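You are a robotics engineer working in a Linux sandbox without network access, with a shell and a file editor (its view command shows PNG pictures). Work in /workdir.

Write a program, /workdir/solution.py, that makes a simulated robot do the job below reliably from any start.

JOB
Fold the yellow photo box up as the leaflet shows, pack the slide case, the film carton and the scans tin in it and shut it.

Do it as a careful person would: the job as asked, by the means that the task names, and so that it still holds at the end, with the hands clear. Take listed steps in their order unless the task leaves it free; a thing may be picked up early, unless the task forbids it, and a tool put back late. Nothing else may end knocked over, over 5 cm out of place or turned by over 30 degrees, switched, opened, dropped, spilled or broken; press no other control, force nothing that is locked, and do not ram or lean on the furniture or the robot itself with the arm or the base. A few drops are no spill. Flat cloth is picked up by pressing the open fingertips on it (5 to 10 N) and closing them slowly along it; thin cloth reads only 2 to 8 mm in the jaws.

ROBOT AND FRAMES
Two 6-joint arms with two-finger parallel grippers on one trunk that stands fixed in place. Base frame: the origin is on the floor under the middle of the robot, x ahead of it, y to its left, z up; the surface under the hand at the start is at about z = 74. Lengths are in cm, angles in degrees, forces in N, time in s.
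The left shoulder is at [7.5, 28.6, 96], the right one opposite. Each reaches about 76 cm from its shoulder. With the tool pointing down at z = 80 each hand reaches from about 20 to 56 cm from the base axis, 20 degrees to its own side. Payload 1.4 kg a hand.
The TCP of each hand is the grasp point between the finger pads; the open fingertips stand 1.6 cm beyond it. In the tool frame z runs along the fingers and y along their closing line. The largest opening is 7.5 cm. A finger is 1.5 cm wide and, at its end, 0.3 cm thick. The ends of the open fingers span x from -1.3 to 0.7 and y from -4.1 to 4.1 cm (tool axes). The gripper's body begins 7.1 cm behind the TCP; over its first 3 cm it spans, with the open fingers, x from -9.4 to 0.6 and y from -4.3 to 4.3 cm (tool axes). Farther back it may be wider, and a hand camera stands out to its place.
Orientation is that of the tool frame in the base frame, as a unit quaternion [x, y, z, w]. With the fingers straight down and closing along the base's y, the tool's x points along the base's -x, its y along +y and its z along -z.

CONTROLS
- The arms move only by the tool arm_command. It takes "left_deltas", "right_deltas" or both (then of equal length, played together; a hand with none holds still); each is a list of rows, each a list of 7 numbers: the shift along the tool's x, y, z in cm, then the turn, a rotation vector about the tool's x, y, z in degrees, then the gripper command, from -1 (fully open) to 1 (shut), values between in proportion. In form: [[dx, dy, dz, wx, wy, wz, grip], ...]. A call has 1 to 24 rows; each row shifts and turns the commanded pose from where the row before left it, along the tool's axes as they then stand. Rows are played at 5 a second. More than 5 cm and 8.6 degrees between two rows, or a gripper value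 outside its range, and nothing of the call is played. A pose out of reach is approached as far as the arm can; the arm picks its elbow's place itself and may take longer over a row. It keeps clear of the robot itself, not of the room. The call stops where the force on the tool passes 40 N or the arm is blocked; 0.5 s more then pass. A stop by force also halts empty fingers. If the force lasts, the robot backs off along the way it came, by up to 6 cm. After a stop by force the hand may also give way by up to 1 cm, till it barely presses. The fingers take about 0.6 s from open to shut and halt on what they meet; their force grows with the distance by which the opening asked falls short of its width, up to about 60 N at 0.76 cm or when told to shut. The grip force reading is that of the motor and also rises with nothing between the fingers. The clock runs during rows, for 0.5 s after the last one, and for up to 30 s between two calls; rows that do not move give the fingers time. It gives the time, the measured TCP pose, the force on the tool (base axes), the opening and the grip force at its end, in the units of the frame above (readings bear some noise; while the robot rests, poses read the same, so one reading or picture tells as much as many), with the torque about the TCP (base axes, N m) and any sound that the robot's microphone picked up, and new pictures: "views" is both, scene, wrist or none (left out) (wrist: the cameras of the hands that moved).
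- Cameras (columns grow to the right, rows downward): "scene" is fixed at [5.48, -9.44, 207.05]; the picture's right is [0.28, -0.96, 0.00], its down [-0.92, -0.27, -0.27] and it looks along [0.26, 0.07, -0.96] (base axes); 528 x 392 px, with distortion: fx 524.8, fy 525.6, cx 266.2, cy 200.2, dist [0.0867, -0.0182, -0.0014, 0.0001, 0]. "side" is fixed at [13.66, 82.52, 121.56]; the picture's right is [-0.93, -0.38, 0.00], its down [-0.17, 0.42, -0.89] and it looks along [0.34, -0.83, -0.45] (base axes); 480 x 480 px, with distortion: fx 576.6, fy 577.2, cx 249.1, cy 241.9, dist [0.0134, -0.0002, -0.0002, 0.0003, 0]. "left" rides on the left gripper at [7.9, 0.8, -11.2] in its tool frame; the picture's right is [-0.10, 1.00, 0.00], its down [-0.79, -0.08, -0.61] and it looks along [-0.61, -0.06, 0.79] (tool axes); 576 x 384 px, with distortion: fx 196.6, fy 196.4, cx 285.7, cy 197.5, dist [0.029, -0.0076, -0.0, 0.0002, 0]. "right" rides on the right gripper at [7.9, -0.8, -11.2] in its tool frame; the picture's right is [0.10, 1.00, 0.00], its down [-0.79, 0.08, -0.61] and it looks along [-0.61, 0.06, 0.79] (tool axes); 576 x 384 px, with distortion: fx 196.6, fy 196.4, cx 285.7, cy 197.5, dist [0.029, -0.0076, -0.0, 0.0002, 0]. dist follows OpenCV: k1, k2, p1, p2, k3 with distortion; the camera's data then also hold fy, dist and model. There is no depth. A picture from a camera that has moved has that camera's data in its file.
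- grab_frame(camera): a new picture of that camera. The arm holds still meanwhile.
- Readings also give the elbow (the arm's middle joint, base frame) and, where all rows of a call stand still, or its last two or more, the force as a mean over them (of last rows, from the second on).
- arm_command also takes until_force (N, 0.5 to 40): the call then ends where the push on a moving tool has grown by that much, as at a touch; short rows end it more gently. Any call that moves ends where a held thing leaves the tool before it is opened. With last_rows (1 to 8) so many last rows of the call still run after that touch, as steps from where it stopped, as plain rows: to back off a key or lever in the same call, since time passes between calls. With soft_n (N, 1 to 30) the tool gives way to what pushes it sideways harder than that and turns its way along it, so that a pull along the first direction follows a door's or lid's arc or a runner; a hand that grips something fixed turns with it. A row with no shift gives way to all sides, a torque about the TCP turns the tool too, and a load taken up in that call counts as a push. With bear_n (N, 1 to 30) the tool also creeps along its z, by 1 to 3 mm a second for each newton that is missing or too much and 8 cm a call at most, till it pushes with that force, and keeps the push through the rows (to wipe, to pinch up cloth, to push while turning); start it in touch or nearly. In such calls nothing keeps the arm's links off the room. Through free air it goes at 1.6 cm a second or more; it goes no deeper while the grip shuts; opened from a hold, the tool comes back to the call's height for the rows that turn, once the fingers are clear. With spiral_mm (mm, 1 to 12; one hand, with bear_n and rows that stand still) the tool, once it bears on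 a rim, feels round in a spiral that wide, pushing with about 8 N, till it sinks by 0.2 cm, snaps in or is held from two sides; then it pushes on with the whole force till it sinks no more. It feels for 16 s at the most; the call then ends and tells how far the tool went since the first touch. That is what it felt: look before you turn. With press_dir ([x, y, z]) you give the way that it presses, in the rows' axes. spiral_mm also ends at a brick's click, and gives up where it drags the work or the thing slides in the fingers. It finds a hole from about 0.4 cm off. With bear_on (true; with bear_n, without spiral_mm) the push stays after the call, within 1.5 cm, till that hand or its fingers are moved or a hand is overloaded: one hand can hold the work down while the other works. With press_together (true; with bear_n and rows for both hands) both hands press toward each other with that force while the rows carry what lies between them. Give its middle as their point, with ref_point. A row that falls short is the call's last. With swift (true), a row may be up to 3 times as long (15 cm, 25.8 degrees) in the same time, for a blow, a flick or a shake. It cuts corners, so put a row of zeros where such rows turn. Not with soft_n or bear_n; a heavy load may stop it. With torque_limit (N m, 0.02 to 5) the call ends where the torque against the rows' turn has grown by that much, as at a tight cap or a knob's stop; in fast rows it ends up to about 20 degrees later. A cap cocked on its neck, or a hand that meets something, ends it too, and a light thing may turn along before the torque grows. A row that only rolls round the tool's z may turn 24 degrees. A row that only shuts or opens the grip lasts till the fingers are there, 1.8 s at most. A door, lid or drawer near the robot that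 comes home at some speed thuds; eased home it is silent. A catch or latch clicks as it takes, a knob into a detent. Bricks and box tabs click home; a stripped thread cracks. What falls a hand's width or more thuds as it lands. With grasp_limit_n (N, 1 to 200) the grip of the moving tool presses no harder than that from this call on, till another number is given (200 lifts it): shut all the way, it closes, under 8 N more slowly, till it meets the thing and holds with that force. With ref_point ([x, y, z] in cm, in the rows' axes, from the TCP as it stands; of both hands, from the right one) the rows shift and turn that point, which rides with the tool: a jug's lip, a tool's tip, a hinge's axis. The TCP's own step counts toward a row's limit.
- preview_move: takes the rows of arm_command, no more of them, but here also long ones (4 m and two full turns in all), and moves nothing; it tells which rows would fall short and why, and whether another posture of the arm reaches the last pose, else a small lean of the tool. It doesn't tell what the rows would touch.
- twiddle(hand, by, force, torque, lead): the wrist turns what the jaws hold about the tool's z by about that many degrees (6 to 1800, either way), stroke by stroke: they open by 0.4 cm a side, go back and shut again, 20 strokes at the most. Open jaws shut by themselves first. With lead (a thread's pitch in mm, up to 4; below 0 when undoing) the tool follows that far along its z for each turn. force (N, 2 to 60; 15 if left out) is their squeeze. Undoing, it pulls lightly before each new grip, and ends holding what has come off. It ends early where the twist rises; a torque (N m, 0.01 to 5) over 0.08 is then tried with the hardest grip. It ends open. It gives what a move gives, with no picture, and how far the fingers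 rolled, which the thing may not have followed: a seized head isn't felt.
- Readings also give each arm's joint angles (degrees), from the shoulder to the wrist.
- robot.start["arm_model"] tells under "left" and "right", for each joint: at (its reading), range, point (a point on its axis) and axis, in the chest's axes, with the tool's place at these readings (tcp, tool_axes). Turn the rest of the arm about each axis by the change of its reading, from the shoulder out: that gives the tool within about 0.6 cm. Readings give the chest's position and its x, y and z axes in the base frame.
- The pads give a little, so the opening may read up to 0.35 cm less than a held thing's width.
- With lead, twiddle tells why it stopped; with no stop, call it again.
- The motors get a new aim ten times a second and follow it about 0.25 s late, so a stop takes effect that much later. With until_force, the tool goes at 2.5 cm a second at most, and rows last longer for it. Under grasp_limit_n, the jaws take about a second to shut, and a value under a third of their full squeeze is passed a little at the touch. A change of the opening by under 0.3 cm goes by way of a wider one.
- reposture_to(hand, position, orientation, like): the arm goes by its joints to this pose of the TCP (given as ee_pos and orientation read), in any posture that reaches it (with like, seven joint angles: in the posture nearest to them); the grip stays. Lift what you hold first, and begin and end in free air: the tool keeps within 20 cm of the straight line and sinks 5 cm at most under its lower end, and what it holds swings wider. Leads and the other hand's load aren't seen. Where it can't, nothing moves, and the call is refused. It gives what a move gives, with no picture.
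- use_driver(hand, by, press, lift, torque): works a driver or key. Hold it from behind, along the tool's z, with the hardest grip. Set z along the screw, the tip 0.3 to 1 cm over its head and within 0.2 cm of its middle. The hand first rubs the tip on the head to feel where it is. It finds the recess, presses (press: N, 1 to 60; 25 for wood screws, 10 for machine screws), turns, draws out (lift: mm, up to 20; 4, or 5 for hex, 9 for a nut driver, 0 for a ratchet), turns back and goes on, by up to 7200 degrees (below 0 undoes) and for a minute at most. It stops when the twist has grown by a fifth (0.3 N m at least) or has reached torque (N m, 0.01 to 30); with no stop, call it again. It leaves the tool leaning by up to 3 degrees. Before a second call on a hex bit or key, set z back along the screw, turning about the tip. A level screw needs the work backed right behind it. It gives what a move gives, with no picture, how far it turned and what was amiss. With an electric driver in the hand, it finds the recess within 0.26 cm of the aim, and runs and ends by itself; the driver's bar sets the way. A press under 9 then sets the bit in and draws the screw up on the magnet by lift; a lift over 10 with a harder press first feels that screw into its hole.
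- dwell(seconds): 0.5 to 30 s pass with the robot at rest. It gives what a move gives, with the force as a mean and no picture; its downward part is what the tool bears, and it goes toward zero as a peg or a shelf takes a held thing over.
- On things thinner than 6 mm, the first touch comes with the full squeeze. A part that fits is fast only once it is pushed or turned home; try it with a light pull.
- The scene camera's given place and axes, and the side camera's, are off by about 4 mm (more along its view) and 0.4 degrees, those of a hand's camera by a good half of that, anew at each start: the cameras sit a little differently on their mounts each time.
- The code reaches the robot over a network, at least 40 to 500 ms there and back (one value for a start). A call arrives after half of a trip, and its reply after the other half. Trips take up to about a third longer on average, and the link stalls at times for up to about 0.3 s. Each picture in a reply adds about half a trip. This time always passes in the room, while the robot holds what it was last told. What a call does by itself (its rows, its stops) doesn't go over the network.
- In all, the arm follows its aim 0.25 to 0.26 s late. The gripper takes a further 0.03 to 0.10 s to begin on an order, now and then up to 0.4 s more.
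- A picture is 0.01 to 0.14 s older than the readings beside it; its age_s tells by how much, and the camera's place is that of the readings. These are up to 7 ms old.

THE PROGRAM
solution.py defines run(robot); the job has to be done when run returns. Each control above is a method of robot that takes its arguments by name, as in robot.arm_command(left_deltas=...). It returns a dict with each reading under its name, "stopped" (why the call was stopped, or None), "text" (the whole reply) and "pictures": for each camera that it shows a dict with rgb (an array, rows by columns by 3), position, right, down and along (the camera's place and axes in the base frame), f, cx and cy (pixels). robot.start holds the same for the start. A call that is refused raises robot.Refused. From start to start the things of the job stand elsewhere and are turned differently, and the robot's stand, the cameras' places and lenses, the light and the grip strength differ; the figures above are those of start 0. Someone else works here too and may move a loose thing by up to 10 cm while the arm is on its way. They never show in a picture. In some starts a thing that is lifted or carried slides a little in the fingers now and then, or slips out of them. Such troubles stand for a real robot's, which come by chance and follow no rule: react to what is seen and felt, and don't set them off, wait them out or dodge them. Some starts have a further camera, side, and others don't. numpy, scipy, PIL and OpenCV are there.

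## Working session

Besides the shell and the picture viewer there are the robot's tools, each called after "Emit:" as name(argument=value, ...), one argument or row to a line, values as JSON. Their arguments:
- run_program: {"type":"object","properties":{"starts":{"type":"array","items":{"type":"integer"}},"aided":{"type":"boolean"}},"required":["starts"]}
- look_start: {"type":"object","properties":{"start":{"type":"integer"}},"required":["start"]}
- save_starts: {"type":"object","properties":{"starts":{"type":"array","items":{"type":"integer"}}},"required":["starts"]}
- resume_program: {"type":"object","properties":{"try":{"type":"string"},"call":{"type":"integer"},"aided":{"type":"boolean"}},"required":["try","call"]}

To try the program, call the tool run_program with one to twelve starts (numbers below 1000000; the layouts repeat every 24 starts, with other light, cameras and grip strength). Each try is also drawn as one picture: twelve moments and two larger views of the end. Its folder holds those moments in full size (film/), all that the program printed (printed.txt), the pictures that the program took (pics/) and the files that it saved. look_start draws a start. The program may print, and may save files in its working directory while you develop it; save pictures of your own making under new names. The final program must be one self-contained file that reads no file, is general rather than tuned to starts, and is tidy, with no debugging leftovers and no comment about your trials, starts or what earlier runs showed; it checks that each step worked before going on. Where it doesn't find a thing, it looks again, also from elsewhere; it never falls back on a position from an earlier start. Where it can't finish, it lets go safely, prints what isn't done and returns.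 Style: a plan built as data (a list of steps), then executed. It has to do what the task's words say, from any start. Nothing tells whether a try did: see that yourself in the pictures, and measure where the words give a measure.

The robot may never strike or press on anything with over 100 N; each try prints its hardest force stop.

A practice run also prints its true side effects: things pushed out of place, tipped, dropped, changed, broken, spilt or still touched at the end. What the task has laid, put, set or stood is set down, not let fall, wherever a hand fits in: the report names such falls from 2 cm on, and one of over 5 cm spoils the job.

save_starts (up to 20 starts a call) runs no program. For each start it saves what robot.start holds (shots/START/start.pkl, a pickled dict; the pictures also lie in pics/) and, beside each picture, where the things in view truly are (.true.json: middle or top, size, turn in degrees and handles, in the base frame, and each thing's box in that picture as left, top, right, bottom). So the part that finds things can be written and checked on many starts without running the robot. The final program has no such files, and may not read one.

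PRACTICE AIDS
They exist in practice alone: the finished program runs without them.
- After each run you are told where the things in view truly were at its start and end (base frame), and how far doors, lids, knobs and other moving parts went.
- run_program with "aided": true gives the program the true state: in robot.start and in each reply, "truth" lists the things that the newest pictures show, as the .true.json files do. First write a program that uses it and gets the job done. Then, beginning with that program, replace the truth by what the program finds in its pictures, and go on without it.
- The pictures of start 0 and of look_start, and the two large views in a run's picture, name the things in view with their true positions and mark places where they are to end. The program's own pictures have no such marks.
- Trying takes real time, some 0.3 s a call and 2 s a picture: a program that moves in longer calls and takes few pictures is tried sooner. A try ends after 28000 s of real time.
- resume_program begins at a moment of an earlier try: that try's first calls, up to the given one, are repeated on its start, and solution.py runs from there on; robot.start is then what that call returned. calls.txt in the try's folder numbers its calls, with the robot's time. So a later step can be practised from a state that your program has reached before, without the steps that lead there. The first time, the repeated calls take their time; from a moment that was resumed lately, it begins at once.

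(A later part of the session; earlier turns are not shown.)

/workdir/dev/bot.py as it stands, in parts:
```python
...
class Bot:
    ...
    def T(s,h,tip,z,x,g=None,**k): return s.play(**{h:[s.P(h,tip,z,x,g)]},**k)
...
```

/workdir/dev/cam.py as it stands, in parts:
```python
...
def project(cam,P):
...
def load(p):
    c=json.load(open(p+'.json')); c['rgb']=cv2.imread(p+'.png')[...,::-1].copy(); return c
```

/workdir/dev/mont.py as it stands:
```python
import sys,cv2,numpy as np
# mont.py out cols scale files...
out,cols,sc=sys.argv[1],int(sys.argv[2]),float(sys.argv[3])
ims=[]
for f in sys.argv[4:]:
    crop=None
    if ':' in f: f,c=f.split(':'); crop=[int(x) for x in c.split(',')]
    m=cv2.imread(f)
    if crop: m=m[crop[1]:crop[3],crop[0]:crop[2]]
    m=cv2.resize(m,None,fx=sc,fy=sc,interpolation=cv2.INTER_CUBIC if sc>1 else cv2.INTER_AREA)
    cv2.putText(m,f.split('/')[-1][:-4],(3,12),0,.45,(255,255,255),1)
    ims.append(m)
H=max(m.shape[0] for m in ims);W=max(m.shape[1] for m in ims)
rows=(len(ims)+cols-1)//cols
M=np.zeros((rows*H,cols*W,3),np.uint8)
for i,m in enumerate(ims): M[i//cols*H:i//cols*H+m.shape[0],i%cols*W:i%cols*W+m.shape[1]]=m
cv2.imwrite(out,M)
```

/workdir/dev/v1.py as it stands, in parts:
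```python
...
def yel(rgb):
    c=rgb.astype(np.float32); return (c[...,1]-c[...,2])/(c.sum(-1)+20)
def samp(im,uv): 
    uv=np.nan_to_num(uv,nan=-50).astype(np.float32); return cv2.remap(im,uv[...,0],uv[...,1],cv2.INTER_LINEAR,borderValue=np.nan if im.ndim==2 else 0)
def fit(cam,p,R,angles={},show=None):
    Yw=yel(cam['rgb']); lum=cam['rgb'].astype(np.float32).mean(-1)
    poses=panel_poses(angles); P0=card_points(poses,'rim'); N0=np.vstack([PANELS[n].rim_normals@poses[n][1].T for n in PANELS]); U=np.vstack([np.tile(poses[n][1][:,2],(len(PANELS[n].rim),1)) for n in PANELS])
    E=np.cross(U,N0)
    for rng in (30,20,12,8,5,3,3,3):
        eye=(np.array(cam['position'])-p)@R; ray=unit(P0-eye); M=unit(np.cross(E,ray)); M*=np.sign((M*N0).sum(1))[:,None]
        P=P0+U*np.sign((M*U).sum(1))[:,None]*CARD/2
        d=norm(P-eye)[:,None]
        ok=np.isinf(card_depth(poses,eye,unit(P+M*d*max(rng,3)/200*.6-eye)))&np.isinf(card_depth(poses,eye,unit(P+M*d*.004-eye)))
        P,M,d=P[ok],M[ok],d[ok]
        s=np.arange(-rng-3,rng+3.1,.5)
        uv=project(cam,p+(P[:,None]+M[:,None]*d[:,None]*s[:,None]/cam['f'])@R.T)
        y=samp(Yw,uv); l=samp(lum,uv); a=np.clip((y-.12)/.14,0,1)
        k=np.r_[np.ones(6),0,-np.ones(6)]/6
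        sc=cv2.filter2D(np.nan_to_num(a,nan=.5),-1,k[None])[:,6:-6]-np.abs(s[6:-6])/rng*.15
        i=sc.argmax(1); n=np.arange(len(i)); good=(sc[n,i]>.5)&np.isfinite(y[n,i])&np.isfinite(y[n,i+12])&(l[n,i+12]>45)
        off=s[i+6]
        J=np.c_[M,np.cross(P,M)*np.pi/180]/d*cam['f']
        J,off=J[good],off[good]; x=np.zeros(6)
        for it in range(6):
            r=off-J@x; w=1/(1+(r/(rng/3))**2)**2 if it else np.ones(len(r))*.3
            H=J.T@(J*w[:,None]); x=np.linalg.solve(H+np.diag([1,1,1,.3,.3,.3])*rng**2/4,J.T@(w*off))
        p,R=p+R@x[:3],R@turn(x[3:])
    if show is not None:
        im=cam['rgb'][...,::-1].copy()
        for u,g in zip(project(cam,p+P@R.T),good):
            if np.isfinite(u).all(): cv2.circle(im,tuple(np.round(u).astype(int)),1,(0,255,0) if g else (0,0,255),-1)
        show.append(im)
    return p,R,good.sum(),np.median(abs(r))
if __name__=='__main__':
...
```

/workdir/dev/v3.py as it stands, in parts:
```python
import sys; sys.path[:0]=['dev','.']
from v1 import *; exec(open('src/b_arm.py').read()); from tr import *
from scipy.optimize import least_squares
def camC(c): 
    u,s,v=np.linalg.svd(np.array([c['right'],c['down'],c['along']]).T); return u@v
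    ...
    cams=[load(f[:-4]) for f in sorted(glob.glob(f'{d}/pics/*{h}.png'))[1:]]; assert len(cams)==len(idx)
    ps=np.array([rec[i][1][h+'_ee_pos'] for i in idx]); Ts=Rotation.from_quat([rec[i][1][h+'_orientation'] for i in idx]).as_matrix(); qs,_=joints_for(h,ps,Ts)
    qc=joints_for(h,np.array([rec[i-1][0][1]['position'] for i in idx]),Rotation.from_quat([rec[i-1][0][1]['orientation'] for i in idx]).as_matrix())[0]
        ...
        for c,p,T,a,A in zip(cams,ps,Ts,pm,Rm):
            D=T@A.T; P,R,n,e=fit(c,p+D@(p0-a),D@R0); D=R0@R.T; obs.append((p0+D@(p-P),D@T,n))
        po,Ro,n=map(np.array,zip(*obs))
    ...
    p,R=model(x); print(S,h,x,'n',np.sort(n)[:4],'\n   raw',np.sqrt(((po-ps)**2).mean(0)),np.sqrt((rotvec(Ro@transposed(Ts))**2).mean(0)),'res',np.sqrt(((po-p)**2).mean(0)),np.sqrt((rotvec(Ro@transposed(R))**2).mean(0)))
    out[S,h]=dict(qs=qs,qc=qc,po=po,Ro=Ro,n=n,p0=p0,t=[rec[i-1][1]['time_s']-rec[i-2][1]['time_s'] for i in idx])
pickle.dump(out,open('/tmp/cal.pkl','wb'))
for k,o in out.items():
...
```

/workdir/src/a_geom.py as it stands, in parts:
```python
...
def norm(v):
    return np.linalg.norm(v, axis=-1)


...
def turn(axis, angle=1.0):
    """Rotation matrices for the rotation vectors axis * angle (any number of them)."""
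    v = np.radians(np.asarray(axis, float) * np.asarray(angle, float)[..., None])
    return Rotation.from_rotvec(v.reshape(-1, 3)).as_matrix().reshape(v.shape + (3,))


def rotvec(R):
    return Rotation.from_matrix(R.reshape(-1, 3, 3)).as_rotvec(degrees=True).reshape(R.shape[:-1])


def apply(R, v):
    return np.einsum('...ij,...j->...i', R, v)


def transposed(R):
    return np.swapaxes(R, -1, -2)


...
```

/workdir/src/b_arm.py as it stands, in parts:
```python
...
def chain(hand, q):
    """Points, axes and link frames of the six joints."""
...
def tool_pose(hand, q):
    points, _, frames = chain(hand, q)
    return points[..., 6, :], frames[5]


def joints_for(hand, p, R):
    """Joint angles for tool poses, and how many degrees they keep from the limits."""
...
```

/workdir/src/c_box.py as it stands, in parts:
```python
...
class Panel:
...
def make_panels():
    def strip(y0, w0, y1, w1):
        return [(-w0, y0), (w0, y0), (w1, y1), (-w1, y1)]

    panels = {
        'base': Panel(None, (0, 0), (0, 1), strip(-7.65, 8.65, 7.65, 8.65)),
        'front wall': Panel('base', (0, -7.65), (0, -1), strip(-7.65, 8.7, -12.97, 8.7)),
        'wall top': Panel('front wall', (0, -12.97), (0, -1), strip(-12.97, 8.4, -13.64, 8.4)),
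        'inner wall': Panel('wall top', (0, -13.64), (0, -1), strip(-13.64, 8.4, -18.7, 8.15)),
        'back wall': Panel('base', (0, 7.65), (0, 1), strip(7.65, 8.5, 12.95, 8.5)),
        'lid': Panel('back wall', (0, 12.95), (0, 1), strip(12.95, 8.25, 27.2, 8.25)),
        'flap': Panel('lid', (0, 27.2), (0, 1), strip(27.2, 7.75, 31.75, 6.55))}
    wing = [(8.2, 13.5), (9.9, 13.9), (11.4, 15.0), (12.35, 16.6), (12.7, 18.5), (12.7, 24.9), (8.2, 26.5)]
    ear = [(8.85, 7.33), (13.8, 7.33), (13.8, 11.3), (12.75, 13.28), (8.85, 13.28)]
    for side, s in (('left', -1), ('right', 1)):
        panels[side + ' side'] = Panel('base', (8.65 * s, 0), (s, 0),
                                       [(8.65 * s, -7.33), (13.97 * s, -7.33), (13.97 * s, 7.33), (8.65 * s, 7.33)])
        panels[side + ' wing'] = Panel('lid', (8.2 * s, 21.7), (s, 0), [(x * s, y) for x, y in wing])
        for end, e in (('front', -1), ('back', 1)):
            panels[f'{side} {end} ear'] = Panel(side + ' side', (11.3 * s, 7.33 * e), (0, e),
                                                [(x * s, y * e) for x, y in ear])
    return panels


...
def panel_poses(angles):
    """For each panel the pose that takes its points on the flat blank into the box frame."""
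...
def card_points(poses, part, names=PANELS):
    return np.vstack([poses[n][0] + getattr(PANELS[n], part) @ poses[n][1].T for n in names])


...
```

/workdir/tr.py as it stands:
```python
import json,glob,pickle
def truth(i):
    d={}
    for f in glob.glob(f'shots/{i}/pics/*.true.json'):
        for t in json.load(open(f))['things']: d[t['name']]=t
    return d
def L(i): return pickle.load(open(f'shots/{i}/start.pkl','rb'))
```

```bash
cd /workdir; python3 -c "
import pickle
rec=pickle.load(open('runs/024_start21/rec.pkl','rb'))
print(rec[5][1].keys(), rec[5][1]['text'][:400], rec[5][1]['pictures'].keys(), list(rec[5][1]['pictures'].values())[0].keys()); print(rec[4][1].keys()); print(rec[4][1]['text'][:1200])"
sed -i "s/rec\[i\]\[1\]\[h+'_ee_pos'\]/rec[i-1][1][h+'_ee_pos']/; s/rec\[i\]\[1\]\[h+'_orientation'\]/rec[i-1][1][h+'_orientation']/; s/rec\[i-2\]\[1\]\['time_s'\]/rec[i-3][1].get('time_s',0)/; s/^print(rec.*//" dev/v3.py
python3 - <<'EOF'
s=open('dev/v3.py').read()
s=s.replace("; qs,_=joints_for(h,ps,Ts)","""
    c=rec[0][1]['pictures'][h]; T=Rotation.from_quat(rec[0][1][h+'_orientation']).as_matrix(); m=T.T@(np.array(c['position'])-rec[0][1][h+'_ee_pos']); M=T.T@camC(c)
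    ps0=ps; Ts=np.array([camC(c)@M.T for c in cams]); ps=np.array([c['position'] for c in cams])-Ts@m; qs,_=joints_for(h,ps,Ts); print('moved since',norm(ps-ps0).mean().round(2),norm(ps-ps0).max().round(2))""")
open('dev/v3.py','w').write(s)
EOF
python3 dev/v3.py
```

```text
dict_keys(['stopped', 'text', 'taken', 'truth', 'pictures']) taken dict_keys(['left']) dict_keys(['position', 'right', 'down', 'along', 'f', 'cx', 'cy', 'fy', 'dist', 'model', 'age_s'])
dict_keys(['stopped', 'text', 'time_s', 'left_ee_pos', 'left_orientation', 'left_contact_force', 'left_wrist_torque', 'left_finger_gap', 'left_grip_force', 'left_joint angles', 'left_elbow', 'right_ee_pos', 'right_orientation', 'right_contact_force', 'right_wrist_torque', 'right_finger_gap', 'right_grip_force', 'right_joint angles', 'right_elbow', 'chest position', 'chest axes', 'truth', 'pictures'])
time_s: 4.5
left_ee_pos: [36.5, 19.96, 83.88]
left_orientation: [0.007, 0.964, 0.248, 0.097]
left_contact_force: [-2.3, 2.7, 0.3]
left_wrist_torque: [-0.01, 0.05, -0.05]
left_finger_gap: 7.49
left_grip_force: 0.1
left_joint angles: [29.9, 30.1, 0.0, 103.3, 51.4, 120.5, 30.5]
left_elbow: [19.19, 22.4, 118.8]
right_ee_pos: [25.87, -39.97, 95.0]
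right_orientation: [0.003, 1.0, 0.0, -0.003]
right_contact_force: [1.2, -0.8, 0.3]
right_wrist_torque: [0.03, 0.04, 0.01]
right_finger_gap: 7.49
right_grip_force: 0.2
right_joint angles: [-22.3, -1.2, 0.0, 112.8, 68.8, 90.2, -21.8]
right_elbow: [7.29, -30.61, 122.39]
chest position: [0.0, -0.01, 96.01]
chest axes: [[1.0, -0.0001, 0.0], [0.0001, 1.0, 0.0], [0.0, 0.0, 1.0]]
moved since 0.22 0.66
21 left [ 0.17 -0.46  2.49 -3.96 -1.1  -1.09  0.07 -0.01 -1.01 -0.11 -0.06  0.02] n [106 139 166 167] 
   raw [0.42 0.6  0.28] [1.73 1.73 1.27] res [0.25 0.22 0.16] [0.74 0.8  1.24]
moved since 0.39 0.75
21 right [ 0.16  0.24  2.1  -2.52  0.51  2.14  0.33 -0.24 -0.78  0.24 -0.27  0.05] n [ 76 104 117 134] 
   raw [0.38 0.75 0.38] [1.02 0.89 2.25] res [0.24 0.3  0.21] [0.7  0.65 1.01]
moved since 0.18 0.45
13 left [ 1.02 -1.92  4.28 -6.33  0.92  0.71  0.27 -0.03 -0.95  0.06 -0.2  -0.01] n [ 89 122 128 145] 
   raw [0.39 0.56 0.36] [1.25 4.1  0.56] res [0.23 0.27 0.19] [0.55 0.4  0.43]
moved since 0.33 0.56
13 right [ 0.66 -0.17  1.57 -1.88  2.65  2.64 -0.01 -0.01 -0.28 -0.45 -0.41  0.04] n [119 132 140 142] 
   raw [0.24 0.46 0.34] [1.03 1.66 2.53] res [0.23 0.33 0.2 ] [0.4  0.64 0.59]
moved since 0.17 0.35
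12 left [ 1.16 -1.41  3.26 -4.26  1.61  2.05 -0.15  0.02 -0.74  0.09 -0.22 -0.03] n [116 126 135 145] 
   raw [0.36 0.4  0.38] [0.99 3.03 1.04] res [0.22 0.17 0.21] [0.33 0.54 0.41]
moved since 0.22 0.73
12 right [ 1.25 -0.3   1.31 -2.07  1.99 -0.18  0.04 -0.04 -0.26 -0.37 -0.41  0.  ] n [122 132 170 175] 
   raw [0.46 0.41 0.21] [0.42 2.36 0.95] res [0.19 0.26 0.2 ] [0.38 0.46 0.48]
(21, 'left') lag [ 0.01 -0.29 -0.28 -0.82 -0.78 -1.33] [0.1  0.28 0.35 0.4  0.31 0.42] bias [ 0.03 -0.08  0.14 -0.03  0.08  0.13] t 1.6
(21, 'right') lag [-0.03 -0.32 -0.19 -0.87 -0.81 -1.09] [0.34 0.26 0.44 0.29 0.37 0.4 ] bias [-0.3   0.01 -0.    0.09  0.03 -0.21] t 3.4
(13, 'left') lag [ 0.01 -0.17 -0.07 -0.7  -0.8  -1.63] [0.18 0.15 0.19 0.43 0.32 0.57] bias [ 0.06 -0.02  0.05 -0.08 -0.05  0.19] t 1.6
(13, 'right') lag [-0.05 -0.19 -0.08 -0.98 -0.88 -1.57] [0.12 0.64 1.05 0.47 0.47 0.65] bias [-0.06  0.47 -0.81  0.36 -0.08  0.51] t 3.2
(12, 'left') lag [-0.02 -0.24 -0.18 -0.66 -0.79 -1.61] [0.11 0.17 0.24 0.36 0.56 0.36] bias [-0.06  0.04  0.01  0.05  0.06 -0.27] t 1.6
(12, 'right') lag [ 0.01 -0.39 -0.26 -0.82 -0.98 -1.62] [0.14 0.3  0.65 0.65 0.52 0.55] bias [-0.11 -0.11  0.26  0.01 -0.06  0.05] t 3.2
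```

```bash
cd /workdir; python3 - <<'EOF'
s=open('dev/v1.py').read()
s=s.replace("    return p,R,good.sum(),np.median(abs(r))","    fit.H=H; fit.res=(np.flatnonzero(ok)[good],r*d[good,0]/cam['f'],(M*N0[ok]).sum(1)[good])\n    return p,R,good.sum(),np.median(abs(r))")
s=s.replace("off=s[i+6]","w=np.nan_to_num(a[n[:,None],i[:,None]+np.arange(13)]); w=np.nan_to_num(y[n[:,None],i[:,None]+np.arange(13)]*(3*l[n[:,None],i[:,None]+np.arange(13)]+20)); off=s[i]+.5*(np.clip((w-w[:,-1:])/np.maximum(w[:,:1]-w[:,-1:],1),0,1).sum(1)-.5)")
open('dev/v1.py','w').write(s)
s=open('dev/v3.py').read()
s=s.replace("obs=[]","obs=[]; Hs=[]; RS=[]").replace("obs.append((p0+D@(p-P),D@T,n))","obs.append((p0+D@(p-P),D@T,n)); Hs.append(fit.H); RS.append(fit.res)").replace("p0=p0,","p0=p0,R0=R0,H=Hs,RS=RS,").replace("; print('moved since',norm(ps-ps0).mean().round(2),norm(ps-ps0).max().round(2))","")
open('dev/v3.py','w').write(s)
EOF
python3 dev/v3.py | grep -v lag
cat > dev/v4.py <<'EOF'
import sys; sys.path[:0]=['dev','.']
from v1 import *; exec(open('src/b_arm.py').read())
from scipy.optimize import least_squares
out=pickle.load(open('/tmp/cal.pkl','rb'))
I,r,c=[np.concatenate([t[k] for o in out.values() for t in o['RS']]) for k in range(3)]
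P=card_points(panel_poses({}),'rim'); names=sum([[n]*len(PANELS[n].rim) for n in PANELS],[]); N=np.vstack([PANELS[n].rim_normals for n in PANELS])
key=[(n.replace('left ','').replace('right ',''),(round(abs(a[0]),2),round(a[1],2))) for n,a in zip(names,N)]
for k in dict.fromkeys(key):
    ii=[i for i in range(len(P)) if key[i]==k]; m=np.isin(I,ii)&(c>.6)
    if m.sum()>30: print(k[0],*k[1],m.sum(),'%.3f'%np.median(r[m]/c[m]),end=' | ')
def grav(h,q):
    pts,ax,fr=chain(h,q); com=[(pts[:,1]+pts[:,2])/2,(pts[:,2]+pts[:,3])/2,pts[:,4],pts[:,4]+fr[5]@[1,0,7]]; m=[1.5,1,.4,.9]; first=[1,2,3,5]; t=np.zeros(q.shape)
    for c,mm,f in zip(com,m,first):
        for j in range(f+1): t[:,j]+=(np.cross(c-pts[:,j],[0,0,-9.8*mm])*ax[:,j]).sum(1)/100
    return t
print()
for terms in ('q','qt','qtg','qtgb','qtgd','qtgw','qtgs','tw','qtgbdws'):
  tot=[]
  for (S,h),o in out.items():
    qs=o['qs']; g=grav(h,qs); sg=np.sign(np.diff(np.vstack([qs[:1],o['qc']]),axis=0)); Lm=[np.linalg.cholesky(np.linalg.inv(np.linalg.inv(H)*9+np.diag([.03,.03,.03,.1,.1,.1])**2)).T for H in o['H']]
    sig=np.r_[[4]*6,[.25]*3,[.3]*3,[.1,.2,.3,1,1,1],[.5]*6,[.5]*6,[.5]*3,[1]*3,[.02]*6]*np.repeat([t in terms for t in 'qtgbdws'],6)
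    def res(z):
        x=z*sig; p,R=tool_pose(h,qs+x[:6]+x[12:18]*g+x[18:24]*np.tanh(g/.1)+x[24:30]*sg+x[36:42]*(qs-qs.mean(0))); p,R=p+R@x[6:9],R@turn(x[9:12]); W=turn(x[33:36]); p=o['p0']+(p-o['p0'])@W.T+x[30:33]; R=W@R
        res.e=p-o['po']; D=o['Ro']@transposed(R); t=(o['po']-o['p0']+apply(D,o['p0']-p))@o['R0']; w=rotvec(D)@o['R0']
        return np.r_[apply(np.array(Lm),np.c_[t,w]).ravel(),z]
    f=least_squares(res,np.zeros(42),loss='soft_l1'); res(f.x); tot.append((f.cost,np.median(norm(res.e))))
    if terms in('qtgbdws',): print(S,h,*[f'{t}{v}' for t,v in zip('qtgbdws',(f.x*sig).reshape(7,6).round(1))])
  print(terms,np.array(tot).T[0].round(),np.array(tot).T[1])
EOF
python3 dev/v4.py
```

```text
21 left [ 0.1  -0.59  2.87 -4.3  -1.13 -1.21  0.02  0.   -0.97 -0.06  0.09  0.02] n [ 92 129 158 163] 
   raw [0.4  0.51 0.24] [1.78 1.76 1.31] res [0.22 0.17 0.13] [0.71 0.79 1.25]
21 right [ 0.29  0.14  2.26 -2.62  0.6   2.06  0.29 -0.26 -0.64  0.09 -0.13  0.05] n [ 76 104 117 129] 
   raw [0.38 0.58 0.47] [0.98 0.7  2.28] res [0.23 0.16 0.21] [0.68 0.54 1.1 ]
13 left [ 0.82 -2.06  4.56 -6.58  0.76  0.45  0.2  -0.04 -0.92  0.04 -0.04 -0.01] n [ 91 122 133 145] 
   raw [0.35 0.46 0.3 ] [1.3  4.09 0.57] res [0.22 0.22 0.17] [0.43 0.41 0.39]
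13 right [ 0.83 -0.22  1.65 -1.89  2.75  2.68 -0.07 -0.03 -0.22 -0.35 -0.24  0.04] n [121 131 138 142] 
   raw [0.22 0.3  0.36] [1.05 1.69 2.46] res [0.15 0.21 0.18] [0.37 0.34 0.49]
12 left [ 1.03 -1.11  2.82 -3.85  1.47  2.   -0.15  0.02 -0.69  0.01 -0.19 -0.03] n [115 122 126 142] 
   raw [0.23 0.36 0.34] [0.95 2.65 1.05] res [0.14 0.13 0.19] [0.28 0.4  0.38]
12 right [ 1.3  -0.17  1.28 -2.18  2.05 -0.2  -0.02  0.01 -0.3  -0.24 -0.16 -0.01] n [122 138 169 177] 
   raw [0.47 0.44 0.19] [0.49 2.33 0.94] res [0.16 0.14 0.18] [0.39 0.35 0.39]
front wall 0.0 -1.0 73 0.060 | wall top 1.0 0.0 177 -0.016 | inner wall 0.0 -1.0 1192 0.038 | inner wall 1.0 -0.05 1221 -0.022 | back wall 1.0 0.0 200 0.055 | lid 1.0 0.0 194 0.038 | lid 0.0 1.0 54 0.057 | flap 0.97 0.26 880 0.005 | flap 0.0 1.0 391 -0.003 | side 0.0 1.0 31 -0.002 | side 1.0 0.0 5183 -0.000 | wing 0.34 0.94 300 0.021 | wing 1.0 0.0 1507 0.011 | wing 0.98 -0.18 563 -0.261 | wing 0.86 -0.51 422 -0.587 | wing 0.59 -0.81 431 -0.421 | wing 0.23 -0.97 252 -0.158 | front ear 1.0 0.0 1225 -0.013 | front ear 0.88 -0.47 563 0.016 | front ear 0.0 -1.0 1000 -0.003 | back ear 0.0 1.0 1048 -0.005 | back ear 0.88 0.47 701 0.007 | back ear 1.0 0.0 1497 -0.017 | 
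q [319. 318. 188. 125. 140. 154.] [0.45 0.43 0.49 0.26 0.39 0.27]
qt [230. 253. 116. 107.  75. 123.] [0.28 0.31 0.3  0.27 0.26 0.26]
qtg [216. 230.  97.  98.  65. 110.] [0.26 0.34 0.26 0.25 0.21 0.27]
qtgb [203. 224.  91.  98.  64. 108.] [0.23 0.35 0.29 0.26 0.22 0.25]
qtgd [136. 124.  71.  69.  47.  66.] [0.22 0.3  0.26 0.23 0.24 0.2 ]
qtgw [207. 193.  62.  64.  39.  80.] [0.23 0.29 0.14 0.21 0.13 0.21]
qtgs [164. 204.  76.  88.  53. 104.] [0.23 0.35 0.23 0.22 0.23 0.27]
tw [318. 239. 254. 114. 144. 116.] [0.52 0.25 0.49 0.27 0.27 0.21]
21 left q[-0.4 -0.2  1.4 -1.8 -1.7 -1.5] t[ 0.1 -0.  -0.3 -0.1 -0.1  0. ] g[-0.   0.  -0.3 -0.3  0.7 -0.1] b[ 0.  -0.   0.   0.4 -0.2 -0.3] d[-0.  -0.1  0.1 -0.2 -0.4 -0.9] w[-0.3  0.1 -0.   0.5 -0.7  0.2] s[ 0. -0. -0. -0. -0. -0.]
21 right q[-0.1 -1.5  0.6 -0.6 -0.4  2.4] t[ 0.4 -0.2  0.   0.1 -0.1  0. ] g[ 0.   0.2 -0.  -1.1  2.2 -0.1] b[-0.  -0.   0.   0.1  0.1 -0.2] d[ 0.  -0.1  0.1 -0.4 -0.4 -0.8] w[-0.1 -0.3  0.1 -0.6 -1.   0.2] s[ 0. -0. -0. -0.  0. -0.]
13 left q[ 0.7 -0.   0.7 -4.2  0.4  0.5] t[ 0.3  0.  -0.1  0.  -0.1 -0. ] g[0.  0.  0.  0.4 0.3 0. ] b[-0.  -0.   0.   0.   0.2  0. ] d[ 0.  -0.1  0.  -0.1 -0.1 -0.4] w[-0.9  0.4  0.6  0.2 -0.9 -0.2] s[-0.  0. -0. -0.  0.  0.]
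13 right q[ 0.2 -0.4  0.  -1.2  1.4  2.3] t[-0.1 -0.1 -0.  -0.3 -0.3  0. ] g[0.  0.  0.1 0.4 0.3 0. ] b[-0.  -0.   0.  -0.   0.2  0. ] d[-0.  -0.   0.1 -0.1 -0.3 -0.3] w[-0.2 -0.2 -0.1 -0.8 -1.  -0.2] s[ 0.  0.  0.  0.  0. -0.]
12 left q[ 0.5 -0.5  0.7 -2.2  1.   1.3] t[-0.2  0.  -0.2  0.1 -0.1 -0. ] g[-0.   0.  -0.   0.5  0.4 -0. ] b[-0.  -0.   0.   0.1 -0.  -0.1] d[-0.  -0.1  0.  -0.  -0.1 -0.3] w[-0.5  0.1  0.1  0.3 -0.8  0.2] s[ 0.  0. -0. -0. -0. -0.]
12 right q[ 0.8 -0.8  0.9 -1.7  1.  -0.8] t[-0.   0.   0.  -0.2 -0.1 -0. ] g[-0.   0.1  0.   0.2 -0.2  0.1] b[ 0.  -0.   0.   0.1  0.3  0.2] d[ 0.1 -0.1 -0.  -0.1 -0.2 -0.3] w[-0.1  0.1  0.3 -0.3 -1.  -0.4] s[ 0.  0.  0.  0.  0. -0.]
qtgbdws [105.  93.  31.  29.  18.  31.] [0.18 0.18 0.14 0.17 0.09 0.16]
```

```bash
cd /workdir; cat > dev/v5.py <<'EOF'
import sys; sys.path[:0]=['dev','.']
from v1 import *; exec(open('src/b_arm.py').read()); from tr import *
out=pickle.load(open('/tmp/cal.pkl','rb'))
xs=np.arange(0,15,.03); ys=np.arange(33,-20,-.03); G=np.stack(np.meshgrid(xs,ys,.25),-1)[:,:,0]; A=0;W=1e-9
for (S,h),o in out.items():
    if S==21: continue
    for i,f in enumerate(sorted(glob.glob(f'runs/024_start{S}/pics/*{h}.png'))[1:]):
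        c=load(f[:-4]); C=np.array([c['right'],c['down'],c['along']]).T; p,T=tool_pose(h,o['qs'][i]); D=T@o['Ro'][i].T; P=p+D@(o['p0']-o['po'][i]); R=D@o['R0']
        for s in (1,-1):
            Q=P+(G*[s,1,1])@R.T; uv=project(c,Q); im=samp(c['rgb'],uv).astype(np.float32); v=Q-c['position']; d=norm(v); w=(abs(v[...,2])/d)**12*(20/d)**4*(im.mean(-1)>45)*np.isfinite(uv[...,0]); A=A+im*w[...,None]; W=W+w
im=(A/W[...,None]).astype(np.uint8)[...,::-1].copy()
px=lambda P:np.c_[P[:,0]/.03,(33-P[:,1])/.03].astype(np.int32)
for p in PANELS.values():
    for u in px(p.corners): cv2.circle(im,tuple(map(int,u)),2,(255,0,0),-1)
for y in range(-19,33): cv2.putText(im,str(y),(478,int((33-y)/.03)+4),0,.35,(255,255,255)); cv2.line(im,(468,int((33-y)/.03)),(476,int((33-y)/.03)),(255,255,255))
cv2.imwrite('v/a.png',np.hstack([im[:880],im[880:1760]]))
m=yel(im[...,::-1])>.2
for y in np.arange(13.3,19.6,.5): r=m[int((33-y)/.03)]; print(round(y,1),round(xs[np.argmin(r)],2),end=' | ')
EOF
python3 dev/v5.py
```

```text
13.3 8.22 | 13.8 8.7 | 14.3 9.81 | 14.8 10.35 | 15.3 10.77 | 15.8 11.1 | 16.3 11.4 | 16.8 11.7 | 17.3 11.97 | 17.8 12.27 | 18.3 12.48 | 18.8 12.66 | 19.3 12.63 | 
```

View /workdir/v/a.png

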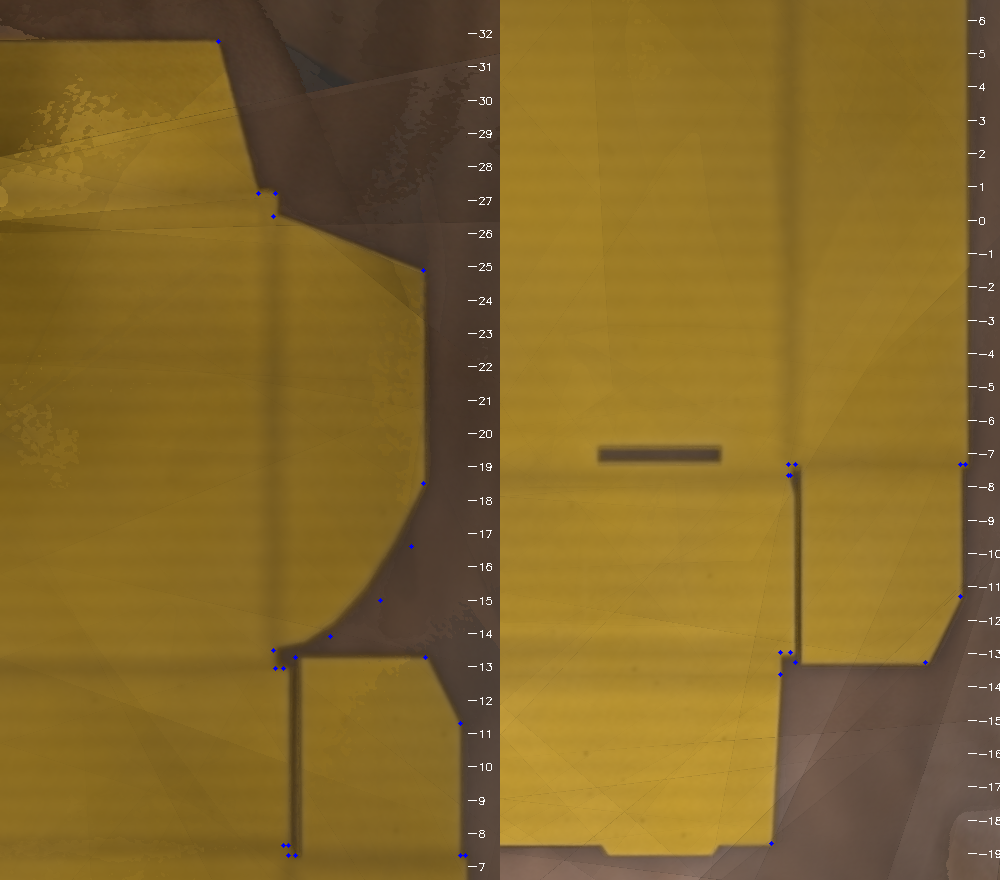

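```bash
cd /workdir; python3 - <<'EOF'
s=open('src/c_box.py').read()
s=s.replace("(8.2, 13.5), (9.9, 13.9), (11.4, 15.0), (12.35, 16.6), (12.7, 18.5), (12.7, 24.9), (8.2, 26.5)","(8.2, 13.5), (9.2, 13.8), (10.2, 14.6), (11.3, 16.1), (12.7, 18.65), (12.7, 24.9), (8.2, 26.6)")
s=s.replace("[(8.85, 7.33), (13.8, 7.33), (13.8, 11.3), (12.75, 13.28), (8.85, 13.28)]","[(9.0, 7.33), (13.8, 7.33), (13.8, 11.3), (12.75, 13.28), (9.0, 13.28)]")
s=s.replace("strip(-7.65, 8.7, -12.97, 8.7)","strip(-7.65, 8.78, -12.97, 8.78)").replace("strip(7.65, 8.5, 12.95, 8.5)","strip(7.65, 8.6, 12.95, 8.6)").replace("-18.7, 8.15","-18.73, 8.13")
open('src/c_box.py','w').write(s)
EOF
python3 dev/mont.py v/a.png 6 0.6 $(for i in $(seq 0 23); do ls shots/$i/pics/*scene.png; done); python3 -c "
from tr import *
import numpy as np
for i in range(24):
    t=truth(i); l=t.get('leaflet'); b=t['yellow photo box']; s=L(i); print(i,b['centre'][:2],b['yaw'],l and (l['centre'][:2],l['yaw']),np.round(s['pictures']['scene']['position']),'side' in s['pictures'],end=' | ' if i%2==0 else '\n')"
```

```text
0 [33.5, 5.9] -9.0 None [  5.  -9. 207.] True | 1 [43.2, 7.8] -19.0 None [ 54.  36. 174.] True
2 [39.6, 16.5] 10.0 None [ 29.   2. 173.] True | 3 [39.9, -0.2] -16.0 None [ -4.  -9. 202.] True
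4 [46.4, 6.8] -10.0 None [ 36.   2. 180.] True | 5 [41.3, 11.0] -24.0 None [ 67.  -8. 178.] True
6 [29.7, -3.8] 17.0 None [ 12. -24. 175.] True | 7 [45.0, 18.8] -4.0 None [  9.  33. 209.] True
8 [46.7, 20.6] 12.0 None [ 70.  10. 183.] True | 9 [42.8, 5.9] -11.0 None [ 63.  -6. 186.] True
10 [26.6, 8.8] 25.0 None [  1.  -1. 148.] True | 11 [47.8, 16.6] -1.0 None [ 57.  -6. 184.] True
12 [41.0, 11.7] -12.0 None [ 52.  42. 208.] True | 13 [35.6, 13.9] 22.0 ([62.3, 10.9], -84.0) [  5. -17. 175.] True
14 [35.3, 20.9] 19.0 None [ 16.  -6. 178.] True | 15 [47.6, 1.8] 12.0 None [ 32.  26. 173.] True
16 [39.2, 21.5] 17.0 None [ 62.  39. 175.] True | 17 [32.7, 4.5] -7.0 None [ 11.  -4. 176.] True
18 [40.5, 17.7] 36.0 None [ -2.   1. 209.] True | 19 [31.5, 26.5] -20.0 None [ 21. -15. 190.] True
20 [27.5, 11.8] 0.0 None [ 21.   9. 177.] True | 21 [35.6, 9.2] 19.0 None [ 57.   9. 177.] True
22 [26.2, 20.7] 33.0 None [101. -10. 135.] True | 23 [32.5, -0.8] 14.0 None [  4.  -9. 173.] True
```

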